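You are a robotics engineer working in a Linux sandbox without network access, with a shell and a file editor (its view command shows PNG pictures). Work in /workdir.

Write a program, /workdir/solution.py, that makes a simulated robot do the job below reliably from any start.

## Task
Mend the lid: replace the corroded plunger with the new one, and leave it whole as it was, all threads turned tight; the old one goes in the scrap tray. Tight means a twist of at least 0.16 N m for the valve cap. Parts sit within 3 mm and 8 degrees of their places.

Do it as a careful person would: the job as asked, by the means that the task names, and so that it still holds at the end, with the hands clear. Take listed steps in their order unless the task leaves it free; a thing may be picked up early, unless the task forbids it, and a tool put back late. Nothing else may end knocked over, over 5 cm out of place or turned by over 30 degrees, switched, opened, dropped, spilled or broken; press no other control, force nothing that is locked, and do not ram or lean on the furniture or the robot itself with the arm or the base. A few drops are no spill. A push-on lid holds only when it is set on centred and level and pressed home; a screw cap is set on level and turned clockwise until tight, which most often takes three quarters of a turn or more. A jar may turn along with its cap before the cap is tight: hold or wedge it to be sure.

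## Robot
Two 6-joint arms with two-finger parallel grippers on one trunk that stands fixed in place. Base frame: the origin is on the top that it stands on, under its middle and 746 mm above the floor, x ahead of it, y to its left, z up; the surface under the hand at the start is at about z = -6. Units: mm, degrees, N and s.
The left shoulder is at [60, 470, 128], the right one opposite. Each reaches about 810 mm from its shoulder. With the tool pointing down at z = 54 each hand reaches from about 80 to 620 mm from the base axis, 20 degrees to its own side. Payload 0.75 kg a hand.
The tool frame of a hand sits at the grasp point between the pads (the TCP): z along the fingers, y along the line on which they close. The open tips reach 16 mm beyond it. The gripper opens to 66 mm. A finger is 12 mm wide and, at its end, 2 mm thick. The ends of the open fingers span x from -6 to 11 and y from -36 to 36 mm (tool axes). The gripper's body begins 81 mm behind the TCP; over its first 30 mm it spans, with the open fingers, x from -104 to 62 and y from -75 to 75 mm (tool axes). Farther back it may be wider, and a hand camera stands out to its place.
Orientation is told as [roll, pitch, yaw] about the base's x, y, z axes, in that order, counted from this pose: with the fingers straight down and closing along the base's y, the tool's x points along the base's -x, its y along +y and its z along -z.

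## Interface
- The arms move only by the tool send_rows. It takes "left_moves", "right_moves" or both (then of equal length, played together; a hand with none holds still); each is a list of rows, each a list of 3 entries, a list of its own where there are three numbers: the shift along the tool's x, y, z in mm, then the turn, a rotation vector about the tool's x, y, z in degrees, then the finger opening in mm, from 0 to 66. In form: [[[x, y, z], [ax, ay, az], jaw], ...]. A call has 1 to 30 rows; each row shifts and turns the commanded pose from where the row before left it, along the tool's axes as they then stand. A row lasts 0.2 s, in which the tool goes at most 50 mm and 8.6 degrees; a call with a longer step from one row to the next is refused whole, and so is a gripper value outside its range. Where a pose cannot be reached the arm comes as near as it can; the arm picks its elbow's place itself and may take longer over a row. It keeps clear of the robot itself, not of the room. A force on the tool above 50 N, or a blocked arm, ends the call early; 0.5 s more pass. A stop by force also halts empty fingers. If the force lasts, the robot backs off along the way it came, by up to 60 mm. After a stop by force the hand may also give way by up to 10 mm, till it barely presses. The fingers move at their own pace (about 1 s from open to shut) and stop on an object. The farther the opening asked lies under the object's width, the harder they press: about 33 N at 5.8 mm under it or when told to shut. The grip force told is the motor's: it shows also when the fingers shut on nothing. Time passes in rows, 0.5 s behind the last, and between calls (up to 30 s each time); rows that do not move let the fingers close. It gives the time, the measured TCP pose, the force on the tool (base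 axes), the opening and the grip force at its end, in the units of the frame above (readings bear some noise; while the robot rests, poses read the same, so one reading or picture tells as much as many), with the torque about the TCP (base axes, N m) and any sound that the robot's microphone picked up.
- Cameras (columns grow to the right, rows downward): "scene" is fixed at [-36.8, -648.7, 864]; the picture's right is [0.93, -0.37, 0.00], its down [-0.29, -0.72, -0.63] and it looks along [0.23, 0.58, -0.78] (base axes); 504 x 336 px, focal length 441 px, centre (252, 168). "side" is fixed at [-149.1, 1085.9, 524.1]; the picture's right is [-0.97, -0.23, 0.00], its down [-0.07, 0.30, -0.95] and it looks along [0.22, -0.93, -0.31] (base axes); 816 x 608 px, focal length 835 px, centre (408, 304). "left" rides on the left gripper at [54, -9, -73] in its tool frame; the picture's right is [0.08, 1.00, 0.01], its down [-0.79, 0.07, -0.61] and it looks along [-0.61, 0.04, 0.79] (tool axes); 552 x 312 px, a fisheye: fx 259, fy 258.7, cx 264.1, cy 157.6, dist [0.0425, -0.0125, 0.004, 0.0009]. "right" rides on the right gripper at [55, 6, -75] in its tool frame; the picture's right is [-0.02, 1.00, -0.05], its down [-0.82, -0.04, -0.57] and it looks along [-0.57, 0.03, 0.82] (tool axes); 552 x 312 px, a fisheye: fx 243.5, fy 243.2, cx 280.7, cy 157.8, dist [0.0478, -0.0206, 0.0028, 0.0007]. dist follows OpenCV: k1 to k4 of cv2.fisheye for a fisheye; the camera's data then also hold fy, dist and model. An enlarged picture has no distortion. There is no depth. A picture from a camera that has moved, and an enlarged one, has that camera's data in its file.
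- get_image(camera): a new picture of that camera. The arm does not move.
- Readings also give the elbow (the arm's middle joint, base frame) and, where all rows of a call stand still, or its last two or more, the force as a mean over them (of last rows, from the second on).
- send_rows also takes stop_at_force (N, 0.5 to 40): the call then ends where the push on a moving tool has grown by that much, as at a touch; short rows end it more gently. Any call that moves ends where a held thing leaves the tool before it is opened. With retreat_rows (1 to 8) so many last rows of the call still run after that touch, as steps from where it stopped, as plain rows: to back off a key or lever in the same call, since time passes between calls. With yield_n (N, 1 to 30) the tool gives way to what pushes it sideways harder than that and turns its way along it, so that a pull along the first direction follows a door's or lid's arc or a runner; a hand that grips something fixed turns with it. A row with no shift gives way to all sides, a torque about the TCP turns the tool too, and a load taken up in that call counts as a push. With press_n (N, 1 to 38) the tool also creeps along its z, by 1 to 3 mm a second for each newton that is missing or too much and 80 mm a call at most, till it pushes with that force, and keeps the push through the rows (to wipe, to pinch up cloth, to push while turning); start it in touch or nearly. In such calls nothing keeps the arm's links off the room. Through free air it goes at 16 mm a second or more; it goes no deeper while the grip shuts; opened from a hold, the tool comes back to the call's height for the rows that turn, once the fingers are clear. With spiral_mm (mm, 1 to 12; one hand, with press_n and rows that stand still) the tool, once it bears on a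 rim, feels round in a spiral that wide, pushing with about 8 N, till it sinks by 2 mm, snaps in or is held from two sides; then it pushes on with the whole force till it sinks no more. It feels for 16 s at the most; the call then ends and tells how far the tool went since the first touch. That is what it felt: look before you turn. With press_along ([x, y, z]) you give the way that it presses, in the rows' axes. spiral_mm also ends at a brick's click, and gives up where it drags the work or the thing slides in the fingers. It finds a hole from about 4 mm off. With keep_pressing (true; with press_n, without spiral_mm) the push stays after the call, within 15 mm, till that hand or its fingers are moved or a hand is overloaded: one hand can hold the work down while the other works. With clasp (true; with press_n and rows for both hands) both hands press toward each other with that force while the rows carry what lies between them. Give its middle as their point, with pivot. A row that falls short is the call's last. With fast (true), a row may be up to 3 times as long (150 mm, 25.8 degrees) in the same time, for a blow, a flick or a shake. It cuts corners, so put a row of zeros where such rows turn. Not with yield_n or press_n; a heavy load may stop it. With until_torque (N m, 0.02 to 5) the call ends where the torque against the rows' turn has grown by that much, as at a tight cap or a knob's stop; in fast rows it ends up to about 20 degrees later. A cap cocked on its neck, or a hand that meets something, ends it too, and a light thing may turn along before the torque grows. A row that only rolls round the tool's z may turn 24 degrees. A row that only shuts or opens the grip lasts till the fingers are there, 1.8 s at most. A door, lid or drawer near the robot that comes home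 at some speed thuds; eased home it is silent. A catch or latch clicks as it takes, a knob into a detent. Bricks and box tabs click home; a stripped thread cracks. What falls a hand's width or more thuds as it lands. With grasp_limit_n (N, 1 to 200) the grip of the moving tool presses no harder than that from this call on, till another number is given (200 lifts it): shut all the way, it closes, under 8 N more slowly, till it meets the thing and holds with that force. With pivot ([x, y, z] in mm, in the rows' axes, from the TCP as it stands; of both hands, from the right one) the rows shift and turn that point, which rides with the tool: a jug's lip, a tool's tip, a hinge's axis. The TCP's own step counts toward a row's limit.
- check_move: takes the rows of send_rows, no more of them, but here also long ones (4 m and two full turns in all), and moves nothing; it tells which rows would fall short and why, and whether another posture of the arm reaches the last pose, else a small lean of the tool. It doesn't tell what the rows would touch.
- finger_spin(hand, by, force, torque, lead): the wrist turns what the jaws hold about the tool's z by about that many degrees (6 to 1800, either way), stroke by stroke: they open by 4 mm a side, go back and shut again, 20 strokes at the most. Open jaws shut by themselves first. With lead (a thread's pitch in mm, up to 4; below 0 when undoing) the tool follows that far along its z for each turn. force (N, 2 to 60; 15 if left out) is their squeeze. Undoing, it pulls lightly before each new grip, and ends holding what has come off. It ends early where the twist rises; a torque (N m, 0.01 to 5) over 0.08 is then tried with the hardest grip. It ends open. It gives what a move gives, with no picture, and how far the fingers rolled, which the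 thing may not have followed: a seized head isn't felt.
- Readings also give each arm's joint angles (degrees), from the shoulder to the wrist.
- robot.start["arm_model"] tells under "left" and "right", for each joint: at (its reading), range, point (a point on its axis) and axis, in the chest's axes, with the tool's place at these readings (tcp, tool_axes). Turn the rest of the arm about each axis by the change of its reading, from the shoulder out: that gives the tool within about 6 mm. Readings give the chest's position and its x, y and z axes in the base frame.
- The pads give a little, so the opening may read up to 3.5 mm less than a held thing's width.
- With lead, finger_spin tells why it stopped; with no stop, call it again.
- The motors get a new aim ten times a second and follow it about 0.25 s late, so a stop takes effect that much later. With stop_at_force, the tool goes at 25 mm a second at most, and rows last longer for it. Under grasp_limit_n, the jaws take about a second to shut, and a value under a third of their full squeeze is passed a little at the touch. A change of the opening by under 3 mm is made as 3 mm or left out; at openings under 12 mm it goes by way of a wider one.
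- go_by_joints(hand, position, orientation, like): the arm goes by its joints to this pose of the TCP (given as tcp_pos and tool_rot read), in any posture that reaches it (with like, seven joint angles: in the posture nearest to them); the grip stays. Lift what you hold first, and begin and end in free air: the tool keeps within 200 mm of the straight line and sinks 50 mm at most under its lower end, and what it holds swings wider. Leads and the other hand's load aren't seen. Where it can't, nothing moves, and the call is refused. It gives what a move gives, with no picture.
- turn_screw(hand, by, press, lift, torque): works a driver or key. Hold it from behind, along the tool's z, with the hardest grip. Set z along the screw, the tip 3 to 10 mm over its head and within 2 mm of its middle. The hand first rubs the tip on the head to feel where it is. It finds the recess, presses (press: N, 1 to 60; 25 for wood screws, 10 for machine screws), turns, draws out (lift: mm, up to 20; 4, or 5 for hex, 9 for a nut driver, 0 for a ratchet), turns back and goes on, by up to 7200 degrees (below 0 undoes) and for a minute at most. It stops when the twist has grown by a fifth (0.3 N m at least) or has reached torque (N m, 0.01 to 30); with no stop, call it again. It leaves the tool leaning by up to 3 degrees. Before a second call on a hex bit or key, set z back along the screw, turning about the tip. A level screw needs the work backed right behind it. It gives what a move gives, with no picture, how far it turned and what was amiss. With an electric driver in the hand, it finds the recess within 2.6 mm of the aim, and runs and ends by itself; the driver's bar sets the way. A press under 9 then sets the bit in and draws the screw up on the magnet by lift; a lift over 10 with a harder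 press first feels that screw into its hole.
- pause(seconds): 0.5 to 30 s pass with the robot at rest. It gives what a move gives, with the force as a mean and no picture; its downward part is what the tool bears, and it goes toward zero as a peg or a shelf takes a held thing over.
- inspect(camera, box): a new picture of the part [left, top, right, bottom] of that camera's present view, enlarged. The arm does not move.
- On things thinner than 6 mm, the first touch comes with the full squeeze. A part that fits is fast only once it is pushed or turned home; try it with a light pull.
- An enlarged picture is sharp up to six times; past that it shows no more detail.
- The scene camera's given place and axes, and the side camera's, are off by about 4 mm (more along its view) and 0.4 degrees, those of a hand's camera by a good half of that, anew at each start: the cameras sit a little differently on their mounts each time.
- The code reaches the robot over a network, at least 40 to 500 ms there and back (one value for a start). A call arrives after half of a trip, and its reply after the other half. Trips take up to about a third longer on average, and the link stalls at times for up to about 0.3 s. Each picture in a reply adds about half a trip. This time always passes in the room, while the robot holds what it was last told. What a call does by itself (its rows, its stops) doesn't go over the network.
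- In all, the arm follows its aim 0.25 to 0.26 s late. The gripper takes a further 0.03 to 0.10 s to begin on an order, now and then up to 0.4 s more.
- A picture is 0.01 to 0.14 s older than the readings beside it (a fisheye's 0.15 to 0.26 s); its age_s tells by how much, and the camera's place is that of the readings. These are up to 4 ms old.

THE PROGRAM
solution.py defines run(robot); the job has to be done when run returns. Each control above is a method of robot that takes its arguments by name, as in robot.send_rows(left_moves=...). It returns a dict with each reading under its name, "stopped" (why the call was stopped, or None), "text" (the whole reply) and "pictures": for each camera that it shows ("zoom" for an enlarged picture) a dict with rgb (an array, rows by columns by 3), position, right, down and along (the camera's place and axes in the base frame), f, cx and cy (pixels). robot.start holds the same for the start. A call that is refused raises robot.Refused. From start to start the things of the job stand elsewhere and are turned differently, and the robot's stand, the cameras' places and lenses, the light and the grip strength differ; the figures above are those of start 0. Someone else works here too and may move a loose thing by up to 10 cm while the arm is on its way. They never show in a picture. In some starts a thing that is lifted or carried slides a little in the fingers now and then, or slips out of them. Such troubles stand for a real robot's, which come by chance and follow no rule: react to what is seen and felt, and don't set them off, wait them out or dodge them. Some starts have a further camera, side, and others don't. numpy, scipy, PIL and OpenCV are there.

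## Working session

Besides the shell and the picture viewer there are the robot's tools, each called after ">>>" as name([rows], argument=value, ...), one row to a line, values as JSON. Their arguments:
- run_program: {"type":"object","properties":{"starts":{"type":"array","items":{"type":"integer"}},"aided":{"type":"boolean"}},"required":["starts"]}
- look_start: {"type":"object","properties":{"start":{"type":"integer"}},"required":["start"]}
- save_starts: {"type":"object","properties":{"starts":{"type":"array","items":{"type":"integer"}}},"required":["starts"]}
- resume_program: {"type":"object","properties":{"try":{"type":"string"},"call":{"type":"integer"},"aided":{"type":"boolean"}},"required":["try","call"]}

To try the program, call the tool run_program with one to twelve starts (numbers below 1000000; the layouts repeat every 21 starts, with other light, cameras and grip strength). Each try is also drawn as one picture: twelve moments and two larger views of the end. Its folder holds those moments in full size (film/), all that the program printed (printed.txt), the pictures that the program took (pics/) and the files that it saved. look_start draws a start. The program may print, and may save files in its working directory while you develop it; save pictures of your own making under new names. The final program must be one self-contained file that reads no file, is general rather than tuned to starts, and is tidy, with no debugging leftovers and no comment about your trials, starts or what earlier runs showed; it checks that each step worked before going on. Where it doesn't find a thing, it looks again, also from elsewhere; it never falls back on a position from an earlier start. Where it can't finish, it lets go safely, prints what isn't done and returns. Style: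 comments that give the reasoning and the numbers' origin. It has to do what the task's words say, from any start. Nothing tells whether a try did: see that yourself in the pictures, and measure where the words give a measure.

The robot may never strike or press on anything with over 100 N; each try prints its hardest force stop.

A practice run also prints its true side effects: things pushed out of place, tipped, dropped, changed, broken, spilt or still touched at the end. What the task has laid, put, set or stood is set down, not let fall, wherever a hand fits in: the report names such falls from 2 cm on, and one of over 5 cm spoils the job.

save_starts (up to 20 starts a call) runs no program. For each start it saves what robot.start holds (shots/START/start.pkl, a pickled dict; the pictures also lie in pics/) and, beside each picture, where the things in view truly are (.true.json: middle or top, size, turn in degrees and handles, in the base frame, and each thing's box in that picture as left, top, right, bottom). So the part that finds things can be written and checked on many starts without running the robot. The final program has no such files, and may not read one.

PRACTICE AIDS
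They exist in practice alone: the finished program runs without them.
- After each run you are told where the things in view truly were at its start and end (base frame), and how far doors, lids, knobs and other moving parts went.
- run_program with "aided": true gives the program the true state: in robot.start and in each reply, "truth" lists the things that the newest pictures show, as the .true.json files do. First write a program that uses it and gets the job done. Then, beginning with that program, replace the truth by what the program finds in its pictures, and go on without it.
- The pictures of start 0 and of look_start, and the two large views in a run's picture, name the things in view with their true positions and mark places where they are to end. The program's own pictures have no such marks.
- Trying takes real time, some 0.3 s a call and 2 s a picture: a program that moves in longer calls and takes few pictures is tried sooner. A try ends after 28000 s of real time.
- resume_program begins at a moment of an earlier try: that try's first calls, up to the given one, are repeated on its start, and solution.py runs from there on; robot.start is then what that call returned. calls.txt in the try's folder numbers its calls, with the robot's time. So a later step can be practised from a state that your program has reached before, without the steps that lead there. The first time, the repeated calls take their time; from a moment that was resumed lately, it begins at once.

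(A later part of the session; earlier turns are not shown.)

```bash
cd /workdir && cat src/10_geom.py src/20_arm.py src/40_hand.py
```

```text
"""Mend the cooker lid: cap off, corroded plunger into the scrap tray, new plunger in, cap on and tight.

The fixed cameras only tell roughly where things are. Each grip and each fit is aimed with the hand's own
camera, by fitting the outline of the part to the edges in its picture. Units: mm, degrees, N and N m.
"""
from contextlib import suppress
from functools import cached_property
from itertools import product

import cv2
import numpy as np
from scipy.optimize import least_squares
from scipy.spatial.transform import Rotation

UP = np.array([0.0, 0.0, 1.0])
FLAT = np.array([1.0, 1.0, 0.0])
TOOL_DOWN = np.diag([-1.0, 1.0, -1.0])   # the tool's axes at roll = pitch = yaw = 0
OPEN = 66.0                              # widest opening of the fingers
TIP = 16.0                               # the fingertips reach this far beyond the TCP
MIDDLE = np.array([165.0, 0.0, -6.0])    # the table between the arms: its middle at the height that is given,
HALF = (235.0, 440.0)                    # and its half size as far as the hands reach


class Trouble(Exception):
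    """A step did not work."""


class LidMoved(Trouble):
    """The lid has to be found again."""


def turn(vector):
    """Rotation matrix of a rotation vector in degrees."""
    return cv2.Rodrigues(np.radians(np.asarray(vector, float)))[0]


def turn_of(matrix):
    """Rotation vector in degrees of a rotation matrix."""
    return Rotation.from_matrix(matrix).as_rotvec(degrees=True)


def norm(v):
    return np.linalg.norm(v, axis=-1)


def unit(v):
    return v / (norm(v)[..., None] + 1e-12)


def wrap(angle):
    return (angle + 180.0) % 360.0 - 180.0


def bearing(v):
    return float(np.degrees(np.arctan2(v[1], v[0])))


def heading(angle):
    a = np.radians(angle)
    return np.stack([np.cos(a), np.sin(a), 0.0 * a], -1)


def best(pairs):
    """The pair (score, thing) with the highest score."""
    return max(pairs, key=lambda pair: pair[0], default=(0.0, None))


def tool_axes(yaw, lean, bank=0.0):
    """lean swings the fingers forward, the camera's side down; only bank tilts the line on which they close."""
    return turn(yaw * UP) @ turn([bank, -lean, 0.0]) @ TOOL_DOWN


def lean_for(axis):
    """The lean at which this direction, given in the tool's axes, points up."""
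    return bearing([-axis[2], -axis[0]])


def lattice(*spans):
    """The points of a box about zero, given as (half size, step) for x, y and z."""
    ticks = [np.arange(-round(half / step), round(half / step) + 1) * float(step) for half, step in spans]
    return np.stack(np.meshgrid(*ticks, indexing="ij"), -1).squeeze()


def grid(*spans):
    return lattice(*spans).reshape(-1, 3)


class Arm:
    """One arm: its kinematics, and moves that allow for its soft, sticky joints."""

    JOINTS = [0, 1, 3, 4, 5, 6]          # the third of the seven listed joints is fixed
    # Measured: each joint trails its command by this many degrees before it slides ...
    BAND = np.array([0.35, 0.6, 0.35, 0.12, 0.15, 0.12])
    # ... and beyond that acts as a spring of this many N m per radian.
    SPRING = np.array([48.0, 134.0, 190.0, 48.0, 40.0, 30.0])
    WRIST, REACH = 200.0, 600.0          # from the TCP to the wrist, and from there to the shoulder (606 if straight)
    STILL = (np.zeros(3), np.zeros(3))

    def __init__(self, robot, hand):
        self.robot, self.hand, self.other = robot, hand, None
        self.sign = 1.0 if hand == "right" else -1.0   # the left arm counts its first and last joint the other way
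        model = robot.start["arm_model"][hand]
        chest = np.array(robot.start["chest position"])
        self.q_model = np.array(model["at"])[self.JOINTS]
        self.points = np.array(model["point"])[self.JOINTS] + chest
        self.axes = unit(np.array(model["axis"])[self.JOINTS])
        self.limits = np.array(model["range"])[self.JOINTS]
        self.tcp_model = np.array(model["tcp"]) + chest
        self.rot_model = Rotation.from_matrix(np.array(model["tool_axes"]).T).as_matrix()
        self.shoulder = self.points[1]
        self.bias = np.zeros(6)          # sag of each joint under its command, learnt on the way
        self.lead = np.zeros(6)          # how far each joint's command is put ahead for its friction
        self.skew = np.zeros(3)          # true minus read angle about the three wrist axes
        self.pushing = 0.0               # the force by which the command is wound downwards
        self.note(robot.start)
        self.aim = (self.pos, self.rot_read)
        self.yaw, self.lean, self.bank = self.attitude()   # as last asked for
        self.jaw = OPEN

    def forward(self, q):
        """TCP, tool axes and Jacobian (mm and degrees per degree) at the joint angles q."""
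        rot, shift, axes, points = np.eye(3), np.zeros(3), [], []
        for axis, point, angle in zip(self.axes, self.points, q - self.q_model):
            axes.append(rot @ axis)
            points.append(rot @ point + shift)
            step = turn(axis * angle)
            shift = shift + rot @ (point - step @ point)
            rot = rot @ step
        pos, axes = rot @ self.tcp_model + shift, np.array(axes)
        jacobian = np.vstack([np.radians(np.cross(axes, pos - np.array(points)).T), axes.T])
        return pos, rot @ self.rot_model, jacobian

    def inverse(self, pos, rot, q):
        q = np.array(q, float)
        for _ in range(30):
            at, axes, jacobian = self.forward(q)
            miss = np.r_[pos - at, turn_of(rot @ axes.T)]
            if abs(miss).max() < 2e-3:
                break
            step = np.linalg.solve(jacobian.T @ jacobian + 1e-4 * np.eye(6), jacobian.T @ miss)
            q += step * min(1.0, 20.0 / abs(step).max())
        return q

    def correction(self, q):
        """Rotation from the tool's axes as read to the true ones."""
        return turn(self.forward(q)[2][3:, 3:] @ self.skew)

    def note(self, reply):
        hand = self.hand
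        self.pos = np.array(reply[hand + "_tcp_pos"], float)
        self.rot_read = Rotation.from_euler("xyz", reply[hand + "_tool_rot"], degrees=True).as_matrix() @ TOOL_DOWN
        self.q = self.inverse(self.pos, self.rot_read, np.array(reply[hand + "_joint angles"])[self.JOINTS])
        self.width = reply[hand + "_gripper_width"]
        self.force = np.array(reply[hand + "_contact_force"])
        self.twist = reply[hand + "_moment"][2]

    @property
    def rot(self):
        return self.correction(self.q) @ self.rot_read

    def attitude(self):
        """Yaw, lean and bank as they truly are."""
        rot = self.rot
        tilt = unit(np.cross(rot[:, 2], UP)) * bearing([-rot[2, 2], norm(rot[:2, 2])])
        yaw = bearing(turn(-tilt) @ rot[:, 1]) - 90.0
        return yaw, -tilt @ heading(yaw + 90.0), tilt @ heading(yaw)

    def azimuth(self, pos):
        return bearing(pos - self.shoulder)

    def roll(self, pos, yaw):
        """How far the wrist is turned from its middle, clockwise as seen from above."""
        return wrap(self.azimuth(pos) - yaw)

    def posture(self, pos, axes, q):
        """Joint angles near q that truly give this pose, or None if it is out of reach."""
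        for _ in range(2):
            q = self.inverse(pos, self.correction(q).T @ axes, q)
        fine = norm(self.forward(q)[0] - pos) < 0.5 and (self.limits[:, 0] < q).all() and (q < self.limits[:, 1]).all()
        return q if fine else None

    def reaches(self, pos, yaw=None, lean=0.0, bank=0.0):
        """Whether the pose is in easy reach: elbow and wrist not stretched straight, and the roll off its stops."""
        yaw = self.azimuth(pos) if yaw is None else yaw
        axes = tool_axes(yaw, lean, bank)
        wrist = pos - self.WRIST * axes[:, 2]
        if not 180 < norm(wrist - self.shoulder) < self.REACH or abs(self.roll(pos, yaw)) > 155:
            return False
        if wrist[1] * self.sign > 0 and wrist[0] < 50:   # the trunk would be in the forearm's way
            return False
        q = self.posture(pos, axes, np.array([self.sign * self.azimuth(wrist), 20, 90, 0, 70, self.sign * self.roll(pos, yaw)]))
        return q is not None and abs(q[3]) < 100 and 25 < q[4] < 120 and abs(q[5]) < 165

    def play(self, rows):
        """Send rows and keep track of the commanded pose."""
        for first in range(0, len(rows), 30):
            part = rows[first:first + 30]
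            moves = [[list(map(float, s)), list(map(float, t)), float(self.jaw)] for s, t in part]
            reply = self.robot.send_rows(**{self.hand + "_moves": moves})
            self.note(reply)
            self.other.note(reply)
            if reply["stopped"] or "now the measured one" in reply["text"] or "out of reach" in reply["text"]:
                for arm in (self, self.other):   # both arms then go on from where they are
                    arm.aim = (arm.pos, arm.rot_read)
                raise Trouble(reply["stopped"] or f"the {self.hand} arm fell short")
            for shift, twist in part:
                self.aim = (self.aim[0] + self.aim[1] @ shift, self.aim[1] @ turn(twist))

    def command(self, joints):
        """Lead the commanded pose through these joint angles, and rest till a picture would be sharp."""
        rows, (pos, rot) = [], self.aim
        for q in joints:
            to, axes, _ = self.forward(q)
            twist = turn_of(rot.T @ axes)
            count = int(max(norm(to - pos) / 49.0, norm(twist) / 8.5)) + 1   # a row's limits
            rows += [((rot @ turn(twist * i / count)).T @ (to - pos) / count, twist / count) for i in range(count)]
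            pos, rot = to, axes
        self.play(rows + [self.STILL])

    def glide(self, pos, yaw=None, lean=None, bank=None, step=30.0, detour=None):
        """Go straight to pos, step mm a row, to within about 3 mm. Each joint's command leads by its friction
        band, so that the tool keeps to the line."""
        pos, begin, (yaw_now, *tilt_now) = np.array(pos, float), self.q, self.attitude()
        yaw, lean, bank = (old if new is None else new for old, new in zip((self.yaw, self.lean, self.bank), (yaw, lean, bank)))
        roll_now, roll, tilting = self.roll(self.pos, yaw_now), self.roll(pos, yaw), np.subtract((lean, bank), tilt_now)
        count = int(max(norm(pos - self.pos) / step, abs(roll - roll_now) / 7.0, norm(tilting) / 4.0)) + 1
        path, q = [], self.q
        for t in np.arange(1, count + 1) / count:
            point = self.pos + t * (pos - self.pos)
            point = detour(point) if detour else point
            axes = tool_axes(self.azimuth(point) - roll_now - t * (roll - roll_now), *(tilt_now + t * tilting))
            then = self.posture(point, axes, q)
            if then is None:
                raise Trouble(f"the {self.hand} arm does not reach {point.round()}")
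            self.lead = 0.9 * self.BAND * np.where(abs(then - q) * count > 0.04, np.sign(then - q), 0.0)
            path.append(then + self.bias + self.lead)
            q = then
        self.yaw, self.lean, self.bank, self.pushing = yaw, lean, bank, 0.0
        self.command(path)
        slid = (self.q - begin) * np.sign(self.lead) > 0.5
        self.bias = np.where(slid, np.clip(self.bias + 0.7 * (q - self.q), -3.0, 3.0), self.bias)

    def shift(self, by):
        self.command([self.inverse(self.aim[0] + by, self.aim[1], self.q)])

    def nudge(self, pos, drop):
        """Sink by about drop, and steer towards the plumb line through pos.

        The robot follows small turns only in jumps of half a degree, so this is a pure shift. And the elbow
        must not turn back through its friction band: it bends as the tool sinks, and two to three times as
        fast as the tool comes in towards the shoulder."""
        out = heading(self.azimuth(pos))
        across = self.forward(self.q)[2][:3, 0]   # mm per degree of the first joint
        reach, swing = np.clip(0.7 * (pos - self.pos) @ out, -drop / 2, drop / 3), (pos - self.pos) @ unit(across)
        lead = 0.9 * self.BAND[0] * np.sign(swing) if abs(swing) > 0.4 else self.lead[0]
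        self.shift(reach * out - (drop + 1.5 * min(reach, 0.0)) * UP
                   + swing * unit(across) * (swing * lead > 0) + 0.85 * (lead - self.lead[0]) * across)
        self.lead[0] = lead

    def settle(self, pos, yaw=None, lean=None, within=0.8):
        """Come down onto pos from 12 mm above it, which leaves room to steer out what a glide is off."""
        for _ in range(3):
            self.glide(pos + 12.0 * UP + heading(self.azimuth(pos)), yaw, lean, step=10.0)
            for _ in range(10):
                if self.pos[2] > pos[2] + 1.0:
                    self.nudge(pos, np.clip(self.pos[2] - pos[2], 1.5, 3.5))
            dbg('settle', self.pos - pos, quiet=norm((self.pos - pos) * FLAT) < within and abs(self.pos - pos)[2] < 2)
            if norm((self.pos - pos) * FLAT) < within:
                break
            within += 0.2

    def lower(self, pos):
        """Sink to pos. Returns True if something holds the tool up: 6 mm of command, which in free air
        bring it down by 2 mm at least, hardly move it then, or the force grows by more than friction explains."""
        heights, forces = [np.inf, np.inf, self.pos[2]], []
        while self.pos[2] > pos[2]:
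            forces.append(self.force[2])
            self.nudge((pos + self.pos) / 2 if heights[-2] - heights[-1] > 0.5 else self.pos, 2.0)
            heights.append(self.pos[2])
            if heights[-4] - heights[-1] < 1.0 or self.force[2] > np.median(forces) + 10.0:
                self.shift(5.0 * UP)
                return True
        return False

    def spin(self, angle, step=23.0):
        """Roll the wrist clockwise, step degrees a row."""
        count = int(abs(angle) / step) + 1
        self.play([(np.zeros(3), UP * angle / count)] * count)
        self.yaw = self.attitude()[0]

    def fingers(self, opening):
        self.jaw = opening
        self.play([self.STILL] * 3)

    def push(self, force):
        """Bear straight down with this force: wind each joint's spring by the torque that it needs."""
        torque = np.degrees(self.forward(self.q)[2][2]) / 1000.0 * (self.pushing - force)
        now, self.pushing = self.inverse(*self.aim, self.q), force
        self.command([now + share * np.degrees(torque / self.SPRING) for share in (0.25, 0.5, 0.75, 1.0)])


def enlarge(robot, camera, view, point, radius):
    """An enlarged picture of what lies within radius of a point, as far as the camera's field goes."""
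    point = np.asarray(point, float)
    half = int(min(view.focal[0] * np.arctan(radius / norm(point - view.eye)), view.size[1] / 2))
    middle = np.clip(view.project(point), half, view.size - half).astype(int)
    return robot.inspect(camera=camera, box=np.r_[middle - half, middle + half].tolist())["pictures"]["zoom"]


class FixedCamera:
    def __init__(self, robot, name):
        self.robot, self.name, self.whole = robot, name, View(robot.start["pictures"][name])

    def look(self, point=None, radius=None):
        if point is None:
            return View(self.robot.get_image(camera=self.name)["pictures"][self.name])
        return View(enlarge(self.robot, self.name, self.whole, point, radius))


def round_trunk(point):
    """The nearest point at which the gripper, 110 wide at its bracket, can turn freely beside the trunk's pole."""
    pole = np.array([-30.0, 0.0, point[2]])   # it leans back: this is where it is at the gripper's height
    return pole + unit(point - pole) * max(norm(point - pole), 155.0)


class Hand(Arm):
    """An arm with its camera, and with what it holds."""

    def __init__(self, robot, hand):
        super().__init__(robot, hand)
        self.lens = robot.start["pictures"][hand]
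        self.eye_told = self.rot_read.T @ (self.lens["position"] - self.pos)
        self.eye_axes = self.rot_read.T @ camera_axes(self.lens)
        self.eye = self.eye_told         # in the tool's axes; find_eye() puts it right
        self.level = MIDDLE[2]           # the table's height as this arm reads it
        self.trued = False               # whether skew, eye and level have been measured
        self.held = None                 # the held part's pose in the tool's axes

    def snap(self, point=None, radius=None):
        """A picture: the whole fisheye, or enlarged round a point that is given in the tool's axes."""
        if point is None:
            return self.robot.get_image(camera=self.hand)["pictures"][self.hand]
        return enlarge(self.robot, self.hand, View(self.lens, self.eye, self.eye_axes), point, radius)

    def find_eye(self):
        """The camera sits some millimetres off its given place: measure it against the open fingers."""
        view = View(self.snap([3, 0, 10], 48), self.eye_told, self.eye_axes)
        fingers = Pose(finger_edges(self.width), np.zeros(3), np.eye(3), 1.0)
        fingers = fingers.search(view, grid((9, 1), (8, 1), (10, 2)), 1.0)[1].fit(view, [3, 3, 3, 0, 0, 0])
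        dbg('eye', fingers.pos, fingers.score(view), pic=(view, fingers))
        if fingers.score(view) > 0.5:
            self.eye = self.eye_told - fingers.pos

    def view_from(self, picture, pos, rot):
        """The picture as taken with the tool at pos and rot, with the fingers blanked out."""
        view = View(picture, pos + rot @ self.eye, rot @ self.eye_axes)
        for side in (-1, 1):
            view.hide(pos + np.vstack([finger(side, self.width, back) for back in (0, 70)]) @ rot.T)
        return view

    def view_of(self, picture):
        read = camera_axes(picture) @ self.eye_axes.T   # a picture tells the tool's pose finer than the readings do
        pos, rot = picture["position"] - read @ self.eye_told, self.correction(self.q) @ read
        view = self.view_from(picture, pos, rot)
        if self.held:
            view.hide(self.held.carried(pos, rot).hull())
        return view

    def look(self, point=None, radius=None):
        return self.view_of(self.snap(None if point is None else (point - self.pos) @ self.rot, radius))

    def over(self, pos):
        """The point above pos from which a held part (34 below the TCP) passes over the lid (62 high)."""
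        return pos * FLAT + max(pos[2], self.level + 108.0) * UP

    def before(self, pos, back=120.0):
        """A point over the way from the shoulder to pos."""
        return self.over(pos - back * heading(self.azimuth(pos)))

    def drawn_in(self, pos, attitude=(0.0, 0.0)):
        """The point nearest to pos, at its height, that the tool reaches."""
        out = pos - self.WRIST * tool_axes(*attitude)[:, 2] - self.shoulder
        return pos - unit(out * FLAT) * max(norm(out * FLAT) - np.sqrt((self.REACH - 8) ** 2 - out[2] ** 2), 0.0)

    def serves(self, pos, yaw=None, lean=0.0, bank=0.0):
        return self.reaches(self.over(pos), yaw, lean, bank) and (not lean and not bank or (
            self.reaches(pos, yaw, lean, bank) and self.reaches(self.drawn_in(self.over(pos)), yaw)))

    def travel(self, pos, yaw, lean=0.0, bank=0.0):
        """Go up, across with the tool upright and clear of the trunk, and down to pos."""
        pos, now, then = np.array(pos, float), (self.yaw, self.lean, self.bank), (yaw, lean, bank)
        if norm((pos - self.pos) * FLAT) > 25 or abs(wrap(np.subtract(now, then))).max() > 17:
            leave, arrive = self.drawn_in(self.over(self.pos)), self.drawn_in(self.over(pos))
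            legs = [(self.drawn_in(self.over(self.pos), now), now, None), (leave, (self.yaw, 0.0, 0.0), None),
                    (round_trunk(leave), (self.yaw, 0.0, 0.0), None), (round_trunk(arrive), (yaw, 0.0, 0.0), round_trunk),
                    (arrive, (yaw, 0.0, 0.0), None), (self.drawn_in(self.over(pos), then), then, None)]
            last = self.pos
            for point, attitude, detour in legs:
                if norm(point - last) > 3 or attitude != (self.yaw, self.lean, self.bank):
                    self.glide(point, *attitude, detour=detour)
                    last = point
        self.glide(pos, *then, step=15.0)

    def park(self):
        """Beside the arm's own foot, out of the other arm's way and high over the pot."""
        pos = np.array([240.0, -420.0 * self.sign, 250.0])
        if norm(self.pos - pos) > 20:
            back = np.minimum(self.pos, [200.0, np.inf, np.inf])   # first away from the leaflet
            self.travel(self.drawn_in(self.over(back)), self.yaw)
            self.travel(pos, 0.0)

    def grip(self, pose):
        """Shut the fingers on the part that stands at pose."""
        self.fingers(0.0)
        self.held = pose.carried(-self.pos @ self.rot, self.rot.T)
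        across = np.ptp(self.held.hull()[:, 1])
        dbg('grip', self.width, across, self.held.pos, self.held.rot[:, 2])
        if not 0.4 * across < self.width < across + 3:
            raise Trouble("the fingers missed the part")
        if abs(self.held.rot[1, 2]) < 0.7:   # the flat pads centre a round part and turn it into their plane
            axis, middle = self.held.rot[:, 2], self.held.middle()
            self.held = self.held.nudged([0, -middle[1], 0], np.degrees(np.cross(axis, unit(axis * [1, 0, 1]))), middle)

    def check_load(self):
        """See how the part now sits in the fingers: it may have slid or swung between the pads."""
        if self.width < 4:
            raise Trouble("the part slipped out of the fingers")
        middle = self.held.middle()
        view = self.view_from(self.snap(middle, 32), np.zeros(3), np.eye(3))
        found = []
        for swing in range(-30, 31, 6):
            score, pose = self.held.nudged(0, [0, swing, 0], middle).search(view, grid((6, 0.6), (1.2, 0.6), (8, 0.8)), 0.5)
            found.append((score - 0.003 * abs(swing) - 0.01 * norm(pose.middle() - middle), pose))
        pose = best(found)[1].fit(view, [1, 1, 1, 1, 2, 0])
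        dbg('load', self.held.pos, '->', pose.pos, np.degrees(pose.rot[:2, 2]), round(pose.score(view, 3), 2), np.round([f[0] for f in found], 2), pic=(view, pose))
        if pose.score(view, 3) > 0.3:
            self.held = pose

    def release(self):
        self.held = None
        self.fingers(min(self.width + 18.0, OPEN))
```

```bash
cd /workdir && cat src/50_bench.py src/45_find.py
```

```text
class Bench:
    """What is known of the things on the table, and how to learn more."""

    def __init__(self, robot):
        self.hands = [Hand(robot, "left"), Hand(robot, "right")]
        self.hands[0].other, self.hands[1].other = self.hands[::-1]
        self.hand = self.hands[0]        # the one at work; the other is parked or holds the lid
        self.cameras = [FixedCamera(robot, name) for name in ("scene", "side") if name in robot.start["pictures"]]
        self.table, self.lid, self.tray = Table(), None, None
        # A plunger's head, 14 above its foot and 13 high, rests on the seat, and the cap goes over that head.
        self.cap = Part("valve cap", CAP, BRASS, SEAT_TOP + 13, NUT_TOP + 0.5, VALVE)
        self.old = Part("corroded plunger", PLUNGER, VERDIGRIS, SEAT_TOP, SEAT_TOP - 14, VALVE)
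        self.new = Part("new plunger", PLUNGER, BRASS, SEAT_TOP, SEAT_TOP - 14, LOST)
        self.parts = [self.cap, self.old, self.new]

    def valve(self, height=SEAT_TOP):
        return self.lid.at([VALVE_X, 0, height])

    def on_valve(self, part):
        return Pose(part.shape, self.valve(part.home + part.rise), self.lid.rot, self.lid.scale)

    def lid_shape(self, gone=0):
        """The lid with the outermost part that is on its valve, if so many of them are gone."""
        tops = [part.top.moved(VALVE_X, part.home + part.rise) for part in self.parts if part.place == VALVE]
        return LID + (tops[gone:] + [SEAT_MOUTH])[0]

    def hand_for(self, *points):
        """The hand that reaches the first point, and if it can be the others too; of two such, the nearer one."""
        return min(self.hands, key=lambda hand: ([not hand.serves(p) for p in points], norm(points[0] - hand.shoulder)))

    def use(self, hand):
        self.hand = hand
        hand.other.park()
        if not hand.trued:
            self.true_up(hand)
        return hand

    def lookouts(self):
        """Cameras to search with, one after the other: the fixed ones, then each hand's from several places."""
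        for hand in sorted(self.hands, key=lambda hand: -abs(hand.pos[1])):
            hand.park()
        yield from self.cameras
        for hand in self.hands:
            for side, yaw in ((290, 0), (140, 0), (0, 0), (0, 180), (140, 180), (290, 180)):
                hand.travel([190.0 if yaw else 140.0, -side * hand.sign, 210.0], yaw)
                yield hand
            hand.park()

    def lid_from(self, camera, view):
        """The lid, if this camera's whole view shows it and an enlarged picture bears that out."""
        for rim in rims(view, self.lid.scale if self.lid else 1.0):
            close = camera.look(rim.pos + 15 * UP, 110)
            rim = best(rim.nudged(farther * (rim.pos - close.eye)).search(close, grid((10, 1), (10, 1), (0, 1)), 2.0)
                       for farther in np.linspace(-0.06, 0.06, 7))[1]
            rim = rim.fit(close, [100, 100, 100, 2, 2, 0], (12, 9, 6, 4, 3))
            for gone in (0, 1):
                lid = turned_to_fit(close, rim.as_(self.lid_shape(gone))).fit(close, [20, 20, 20, 2, 2, 5])
                # Other round things have such a rim too, and by chance about 0.2 of the fittings.
                dbg('lid_from', lid.as_(RIM).score(close), fittings(lid).score(close), lid.pos, lid.scale, pic=(close, lid))
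                if lid.as_(RIM).score(close) * (fittings(lid).score(close) - 0.2) > 0.14 and lid.rot[2, 2] > 0.98:
                    return lid
        return None

    def find_lid(self):
        for camera in self.lookouts():
            view = camera.look()
            self.table.see(view, MIDDLE[2])
            lid = self.lid_from(camera, view)
            if lid:   # size and distance look alike, but it has to lie on the table
                lid = lid.slid(view.eye, (MIDDLE[2] - view.eye[2]) / (lid.pos[2] - view.eye[2]))
                self.lid = Pose(LID, lid.pos, turn(bearing(lid.rot[:, 0]) * UP), (self.lid or lid).scale)
                return
        raise Trouble("no camera shows the lid")

    def view_lid(self, hand, back=90.0, height=230.0):
        """Look at the whole lid from this far back along the arm; it need not be just where it was thought to be."""
        for attempt in range(2):
            if attempt:
                self.find_lid()
                for other in self.hands:
                    other.park()
            yaw = hand.azimuth(self.lid.pos)
            pos = self.lid.pos * FLAT - back * heading(yaw) + height * UP
            pos[0] = np.clip(pos[0], 140.0, 250.0)   # between the trunk and the leaflet
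            hand.travel(hand.drawn_in(pos + 15 * UP) - 15 * UP, yaw)
            whole = hand.snap()
            lid = self.lid_from(hand, hand.view_of(whole))
            if lid:
                self.lid = lid
                return whole
        raise Trouble(f"the {hand.hand} hand's camera does not show the lid")

    def true_up(self, hand):
        """Measure the wrist's skew and the lid's size: from two places, the lid has to look level and unmoved."""
        shots = []
        for back, height in ((90.0, 230.0), (20.0, 115.0)):
            whole = self.view_lid(hand, back, height)
            shots.append((hand.q, hand.pos, hand.rot_read, whole,
                          self.lid.carried(-hand.pos @ hand.rot - hand.eye, hand.rot.T)))
        hand.find_eye()
        doubt = 0.004 if hand.other.trued else 0.03   # in the size known so far

        def lids(guess):
            hand.skew = guess[:3]
            return [seen.slid(0.0, guess[3]).nudged(hand.eye).carried(pos, hand.correction(q) @ read)
                    for q, pos, read, _, seen in shots]

        def misfit(guess):   # each term over its scatter: 0.3 degrees of tilt, 0.5 mm, 3 degrees of roll
            far, near = lids(guess)
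            return np.r_[far.rot[:2, 2] / 0.005, near.rot[:2, 2] / 0.005, (far.pos - near.pos) / 0.5,
                         guess[2] / 3.0, (guess[3] - 1.0) / doubt]

        guess = least_squares(misfit, [0.0, 0.0, 0.0, 1.0]).x
        dbg('misfit', norm(misfit(guess)), misfit(guess))
        if norm(misfit(guess)) > 15.0 or abs(guess).max() > 12.0:   # twice the skew that these arms are said to have
            hand.skew = np.zeros(3)
            raise LidMoved("two views of the lid do not agree")
        self.lid = lids(guess)[1]
        hand.level, hand.trued = self.lid.pos[2], True
        self.table.see(hand.view_of(shots[0][3]), hand.level)
        dbg('trued', hand.hand, hand.skew, self.lid.scale * 150, self.lid.pos, truth=True)

    def watch_rim(self, tilt=0.3):
        """Where the working hand's camera shows the lid from near the valve: (view, pose). The rim tells that
        however the lid is turned; if it is faint, the fittings help, as they last stood."""
        view = self.hand.look(self.lid.at([VALVE_X / 2, 0, 20]), 100)
        level, found = turn(bearing(self.lid.rot[:, 0]) * UP), []
        heights = self.hand.level + np.array([0, 6, -6, 12, -12])   # the height that the arm reads changes with its posture
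        for shape, z in product((RIM, self.lid_shape()), heights):
            if best(found)[0] < 0.7:
                rim = Pose(shape, self.lid.pos * FLAT + z * UP, level, self.lid.scale)
                rim = rim.search(view, grid((36, 2), (36, 2), (0, 1)), 2.0)[1]
                rim = rim.fit(view, [3, 3, 3, tilt, tilt, 0 if shape is RIM else 5], (8, 6, 4, 3, 2))
                found.append((rim.score(view), rim))
        score, rim = best(found)
        dbg('rim', score, rim.pos, np.degrees(rim.rot[:2, 2]), pic=(view, rim), quiet=True)
        if score < 0.3:
            raise LidMoved("the lid is not where it was")
        return view, rim

    def fit_lid(self, view, rim, part):
        """Find how the lid is turned on this rim, and how high the part stands on it. Returns how well that fits."""
        lid, found = turned_to_fit(view, rim.as_(self.lid_shape())), []
        for part.rise in np.arange(-0.7, 8.0, 0.7) if part.place == VALVE else [0.0]:
            pose = lid.as_(self.lid_shape()).fit(view, [3, 3, 3, 0.3, 0.3, 3], (5, 3, 2, 2))
            found.append((fittings(pose).score(view) * pose.score(view), (pose, part.rise)))
        lid, part.rise = best(found)[1]
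        score = fittings(lid).score(view)
        self.lid = lid if score > 0.3 else rim.as_(LID)
        dbg('lid', rim.score(view), score, 'valve', lid.at([VALVE_X, 0, SEAT_TOP]), 'yaw %.1f' % bearing(lid.rot[:, 0]), 'rise %.1f' % part.rise, pic=(view, lid), truth=True)
        return score

    def watch_lid(self):
        view, rim = self.watch_rim()
        if self.fit_lid(view, rim, self.cap) < max(0.3, 0.8 - rim.score(view)):   # a faint rim needs clearer fittings
            raise LidMoved("the valve does not look as it should")

    def find_tray(self):
        for camera in self.lookouts():
            tray = tray_in(camera.look(), MIDDLE[2], self.lid.as_(self.lid_shape()))
            dbg('tray', tray)
            # Where a hand's camera has missed it, a fixed camera's word is not enough.
            if tray is not None and (self.tray is None or norm(tray - self.tray) > 30 or camera in self.hands):
                self.tray = tray
                return
        raise Trouble("no camera shows the scrap tray")

    def may_be(self, part, pose):
        """Whether a sighting can be the part: on the table or in the tray, and not something else that is known."""
        point = pose.middle()
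        others = [other.pose.middle() for other in self.parts if other is not part and other.place in (TABLE, TRAY)]
        if sum(norm((point - other) * FLAT) < 20 for other in 2 * others + part.vain) >= 2:   # one look may have erred
            return False
        if norm((point - self.lid.pos) * FLAT) < 65 * self.lid.scale:
            return False
        return point[0] < 280 or self.table.to_bare[self.table.at(point)] < 15   # not a drawing on the leaflet

    def find(self, part):
        """Search the whole table. The part is a few pixels wide, so each view is gone through in enlarged tiles."""
        tiles, doubtful = MIDDLE + grid((130, 130), (300, 150), (0, 1)), []
        for camera in self.lookouts():
            whole = camera.look()
            self.table.see(whole, MIDDLE[2])
            cells = MIDDLE + grid((HALF[0] - 25, 20), (HALF[1] - 60, 20), (0, 1))
            cells, found = cells[whole.tones(cells)[1]], []
            for _ in range(8):
                if len(cells) > 10:
                    view = camera.look(max(tiles, key=lambda tile: (norm(cells - tile) < 150).sum()), 150)
                    cells = cells[~np.all([view.tones(cells + way)[1] for way in 25 * heading(np.arange(0, 360, 90))], 0)]
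                    found += [pair for pair in sight(view, part, self.lid.scale, MIDDLE, HALF) if self.may_be(part, pair[1])]
                    if best(found)[0] > 0.55:
                        break
            closer = []
            for score, pose in sorted(found, key=lambda pair: -pair[0])[:3]:
                if score > 0.25 and best(closer)[0] < 0.5:
                    view = camera.look(pose.middle(), 50)
                    closer += sight(view, part, self.lid.scale, pose.middle() * FLAT + MIDDLE * UP, (40, 40))
                    dbg('find', part.name, round(score, 2), pose.pos, [round(c[0], 2) for c in closer], pic=(view, best(closer)[1]))
            doubtful += [pair for pair in closer if self.may_be(part, pair[1])]
            if best(doubtful)[0] > 0.42:
                break
        score, part.pose = best(doubtful)
        if score < 0.3:
            part.vain = []
            raise Trouble(f"no camera shows the {part.name}")
        part.place = TABLE

    def spot(self, part, floor=0.0):
        """Measure the part's pose on the table with the working hand's camera, from close by."""
        hand, point = self.hand, part.pose.middle()
        view = hand.look(point, 50)
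        levels = hand.level + floor + np.array([0, -8, 8] if abs(hand.lean) > 10 else [0])   # leaning, it misreads its height
        score, pose = best(pair for z in levels for pair in sight(view, part, self.lid.scale, point * FLAT + z * UP, (50, 50)))
        dbg('spot', part.name, round(score, 2), pose and pose.middle(), pose and pose.rot[:, 2], 'level %.1f' % hand.level, pic=(view, pose), truth=True)
        if score > 0.12 and pose.rot[2, 2] < 0.7:
            pose = either_way(view, pose)
            score = max(score, likeness(view, pose, part))
            dbg('fine', round(score, 2), pose.middle(), pose.rot[:, 2], pose.score(view, 3), pic=(view, pose))
        if score < 0.33:
            part.place = LOST
            part.vain.append(point)
            raise Trouble(f"the {part.name} is not where it was")
        part.pose = pose

    def crowding(self, part, pos, *attitude):
        """How cramped a hand is that comes in this pose for the part, or (None) to hold the lid: 0 where it has room."""
        balls = hand_balls(part.opening if part else 0.0)
        points, radii = pos + balls[:, :3] @ tool_axes(*attitude).T, balls[:, 3]
        heights, cells, scale = points[:, 2] - radii - self.lid.pos[2], self.table.at(points), self.lid.scale
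        low = np.maximum(self.table.to_thing[cells] - self.table.to_bare[cells] - radii, heights - 25)   # as the tray
        if part:
            known = [(self.lid.pos, 75 * scale, 12), (self.lid.pos, 50 * scale, 62)]
        else:   # only the vent weight, which sits loose, has to be kept clear of
            known = [(self.lid.at([-VALVE_X, 0, 0]), 20 * scale, 52)]
            low[norm((points - self.lid.pos) * FLAT) < 90 * scale] = np.inf
        known += [(other.pose.middle(), other.height / 2 + 5, other.height + 3)
                  for other in self.parts if other is not part and other.place == TABLE]
        for middle, radius, top in known:
            low = np.minimum(low, np.maximum(norm((points - middle) * FLAT) - radius - radii, heights - top))
        # The trunk, measured in pictures: a foot in three steps, then a pole that leans back.
        axis = np.outer(np.maximum(points[:, 2] - 125, 0), [-0.42, 0, 0])
        trunk = norm((points - axis) * FLAT) - np.interp(heights, [55, 60, 75, 80, 125, 135], [55, 42, 42, 33, 33, 20])
        tall = np.minimum(trunk, self.table.to_tall[cells]) - radii
        return 2.0 * max(0.0, 5.0 - low.min()) + np.interp(tall.min(), [-50, 3, 15, 25], [550, 26, 3, 0])


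def peaks(scores, places, apart, count):
    """Indices of the best places, no two of them nearer than apart."""
    scores, found = scores.copy(), []
    while len(found) < count and scores.max() > 0:
        found.append(scores.argmax())
        scores[norm(places - places[found[-1]]) < apart] = 0
    return found


def rims(view, scale):
    """Places on the table where the picture shows a circle like the lid's rim, the likeliest first."""
    shifts = grid((HALF[0], 4), (HALF[1], 4), (0, 1))
    poses = [Pose(RIM, MIDDLE, np.eye(3), scale * ratio) for ratio in (0.9, 0.95, 1.0, 1.05, 1.1)]
    slack = np.maximum(2.0, 5 * view.pixels_per_mm(MIDDLE + shifts))[:, None]
    scores = np.array([view.match(*(part[::3] for part in pose.outline(view)), shifts, slack) for pose in poses])
    found = [poses[scores[:, i].argmax()].nudged(shifts[i]) for i in peaks(scores.max(0), shifts, 50, 3)]
    return [pose.slid(view.eye, scale / pose.scale) for pose in found]


def fittings(lid):
    """The lid without its rim and boss: the edges that tell how it is turned."""
    return lid.as_(Shape(lid.shape.pieces, [ring for ring in lid.shape.rings if ring[0]], lid.shape.lines))


def turned_to_fit(view, lid):
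    """The lid turned about its axis till its fittings lie best on the picture's edges."""
    turned = [lid.nudged(0, yaw * lid.rot[:, 2]) for yaw in range(0, 360, 3)]
    return max(turned, key=lambda pose: fittings(pose).score(view, 2.5 * view.pixels_per_mm(lid.pos)))


def blobs(view, part, middle, half):
    """Points within half (x, y) of middle where a patch of the part's size and tint stands out."""
    points = middle + lattice((half[0], 2), (half[1], 2), (0, 1))
    tones, seen = view.tones(points)
    if seen.sum() < 100:
        return []
    tint = tones @ part.tint
    tint = np.clip(128 + 100 * np.where(seen, tint - np.median(tint[seen]), 0), 0, 255).astype(np.uint8)
    excess = np.clip((tint.astype(np.float32) - cv2.medianBlur(tint, 4 * int(part.radius) + 1)) / 100, 0, 0.4)
    small, large = (cv2.GaussianBlur(excess, (0, 0), k * part.radius) for k in (0.35, 1.2))
    scores, points = (seen * (small - 1.3 * large - 0.02)).ravel(), points.reshape(-1, 3)
    return points[peaks(scores, points, 25, 4)]


def tinted(view, pose, tint):
    """How well the pose's silhouette, and not its surroundings, has the tint: up to 1."""
    pixels = view.project(pose.hull())
    middle, ways = (pixels.min(0) + pixels.max(0)) / 2, heading(np.arange(0, 360, 10.0))[:, :2]
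    with np.errstate(divide="ignore"):
        edge = (((pixels - middle) @ ways.T).max(0) / np.maximum(ways @ ways.T, 0.0)).min(1)[:, None] * ways
    rows, columns, seen = view.cells(middle + np.array([0.3, 0.5, 0.65, 0.8, 1.3, 1.5, 1.9, 2.2])[:, None, None] * edge)
    if seen[:4].mean() < 0.7 or not seen[6:].any():
        return 0.0
    green = np.median(view.tone[rows[:4], columns[:4]] @ VERDIGRIS) > 0.22   # brass has up to 0.11, verdigris from 0.33
    if green != (tint == VERDIGRIS).all():
        return 0.0
    tones = view.tone[rows, columns] @ tint
    share = np.clip((tones - np.median(tones[6:][seen[6:]])) / 0.1 - 0.4, 0, 1) * seen
    light = view.rgb[rows, columns].max(-1)
    glare = light > np.clip(1.8 * np.median(light[6:][seen[6:]]), 170, 240)   # a highlight has no colour: it counts half
    return float(np.maximum(share, 0.5 * glare)[:4].mean() - np.maximum(share, 0.5 * glare)[4:6].mean())


def likeness(view, pose, part):
    """How well both the edges (to 0.6 mm) and the colour bear out that the part is at this pose: up to 1."""
    return pose.score(view, max(1.6, 0.64 * view.pixels_per_mm(pose.pos))) * tinted(view, pose, part.tint)


def sight(view, part, scale, middle, half):
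    """What may be the part, on its foot, head or side on the level of middle, as a list of (score, pose)."""
    centre = UP * part.height / 2 * scale
    ways = [(np.eye(3), centre[2]), (turn([180, 0, 0]), centre[2])]
    ways += [(turn(yaw * UP) @ turn([0, 90, 0]), part.radius * scale) for yaw in range(0, 360, 15)]
    step, sightings = part.radius / 6, []
    for point in blobs(view, part, middle + centre, half):
        poses = [Pose(part.shape, view.on_level(view.project(point), middle[2] + up) - rot @ centre, rot, scale)
                 for rot, up in ways]
        found = [pose.search(view, grid((7 * step, step), (7 * step, step), (0, 1)), step) for pose in poses]
        fine, fitted = max(1.0, 0.4 * view.pixels_per_mm(point)), []
        for _, pose in found[:2] + sorted(found[2:], key=lambda pair: -pair[0])[:3]:
            pose = pose.search(view, grid((1.5 * step, step / 4), (1.5 * step, step / 4), (0, 1)), step / 4)[1]
            pose = pose.fit(view, [3, 3, 0.5, 0, 0, 10], fine * np.array([3, 2, 1.5]))
            fitted.append((likeness(view, pose, part), pose))
        sightings.append(best(fitted))
    return sightings


def either_way(view, pose):
    """A fallen part fitted finely, as it is and end for end, since its two ends look much alike."""
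    middle, fine, fitted = pose.middle(), max(1.0, 0.4 * view.pixels_per_mm(pose.pos)), []
    shifts = grid((3, 0.6), (3, 0.6), (15, 2.5)) @ [*view.axes.T[:2], unit(middle - view.eye)]
    for flip, yaw in product((0, 180), (0, -5, 5, -10, 10)):
        tried = pose.nudged(0, flip * pose.rot[:, 0], middle).nudged(0, yaw * UP, middle)
        tried = tried.search(view, shifts, 0.5)[1].fit(view, [3, 3, 3, 2, 2, 10], fine * np.array([3, 2, 1.5, 1]))
        fitted.append((tried.score(view, 1.2 * fine), tried))
    return best(fitted)[1]


def red_at(view, points):
    """Which of these points show the tray's red, and which are seen at all.
    The table's log(red / green) is 0 to 0.2, and the tray's is higher by 0.45 or more."""
    table, seen = view.tones(MIDDLE + grid((150, 10), (340, 10), (0, 1)))
    usual = np.clip(np.median(np.r_[table[seen] @ RED, 0.1]), 0.0, 0.25)
    tones, seen = view.tones(points)
    return seen & (tones @ RED > usual + 0.28), seen


def tray_in(view, level, lid):
    """The middle of the red tray, as far as the picture shows it, or None."""
    points = MIDDLE * FLAT + (level + 12) * UP + lattice((HALF[0], 3), (HALF[1], 3), (0, 1))   # at half its height
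    view.hide(lid.hull())   # it mirrors the tray, and its brass looks reddish
    (red, seen), found = red_at(view, points), []
    mask = cv2.morphologyEx(red.astype(np.uint8), cv2.MORPH_OPEN, np.ones((2, 2)))
    for contour in cv2.findContours(mask, cv2.RETR_EXTERNAL, cv2.CHAIN_APPROX_NONE)[0]:
        inside = cv2.fillConvexPoly(np.zeros_like(mask), cv2.convexHull(contour), 1) > 0
        middle = points[inside].mean(0) - 12 * UP
        # It is a solid patch of about 11000 square mm. What is red behind the trunk is off the table.
        if 3000 < 9 * inside.sum() < 20000 and red[inside & seen].mean() > 0.6 and middle[0] > 0:
            found.append((red[inside].sum(), middle))
    return best(found)[1]


def distance_to(mask):
    return cv2.distanceTransform((~mask).astype(np.uint8), cv2.DIST_L2, 5)


class Table:
    """A map of where the table is bare, and of the room that this leaves for a hand."""

    CELL = 3.0

    def __init__(self):
        self.points = MIDDLE * FLAT + lattice((HALF[0] + 60, self.CELL), (HALF[1] + 60, self.CELL), (0, 1))
        self.bare = np.zeros(self.points.shape[:2], bool)
        self.to_thing = self.to_bare = self.to_tall = np.zeros(self.bare.shape)

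    def see(self, view, level, without=None):
        """Take in a picture: bare table has the table's colour and no edges. A close picture of a part
        overrules what was known, and that part (without) does not count as being in the way."""
        points = self.points + level * UP
        rows, columns, seen = view.cells(view.project(points))
        seen &= unit(view.eye - points)[..., 2] > 0.5   # a flatter view would look in under the leaflet
        inner = seen & (abs(points - MIDDLE)[..., :2] < (150, 340)).all(-1)
        sample = seen & self.bare if (seen & self.bare).sum() > 200 else inner
        if not sample.any():
            return
        off = cv2.medianBlur(view.tone, 3)[rows, columns]
        off -= np.median(off[sample], 0)
        edge = cv2.dilate(np.hypot(*view.gradient[:2]), np.ones((2, 2)))[rows, columns]
        light = off.mean(-1)
        bare = (np.ptp(off, axis=-1) < 0.2) & (-0.7 < light) & (light < 0.45) & (edge < 0.03 + 2 * np.median(edge[sample]))
        if without is None:
            self.bare |= bare & seen
        else:
            view.hide(without.hull(), 0.04)
            bare |= ~view.tones(points)[1]
            self.bare = np.where(seen & (norm(points - without.pos) < 90), bare, self.bare | bare & seen)
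        self.bare = cv2.medianBlur(self.bare.astype(np.uint8), 3) > 0
        patches = cv2.connectedComponents(self.bare.astype(np.uint8))[1]
        table = self.bare & np.isin(patches, patches[self.points[..., 0] < 230])   # islands far out are grey drawings
        self.to_thing, self.to_bare = distance_to(~table) * self.CELL, distance_to(table) * self.CELL
        # What is 50 broad and lies round the work is taken to be tall: the leaflet, the pot, the arms' feet.
        # Parts of them are as grey as the table, so gaps of up to 120 are closed first.
        beyond = np.maximum(self.points[..., 0] - 320, abs(self.points[..., 1]) - 410)
        wide_open = distance_to(~table & (beyond > -40)) * self.CELL > 60
        self.to_tall = distance_to((beyond > 0) & (distance_to(wide_open) * self.CELL > 60 + 25)) * self.CELL - 25

    def at(self, points):
        """The map's indices for these points."""
        cells = np.rint((points - self.points[0, 0])[..., :2] / self.CELL).astype(int)
        return tuple(np.clip(cells, 0, np.array(self.bare.shape) - 1).T)
```

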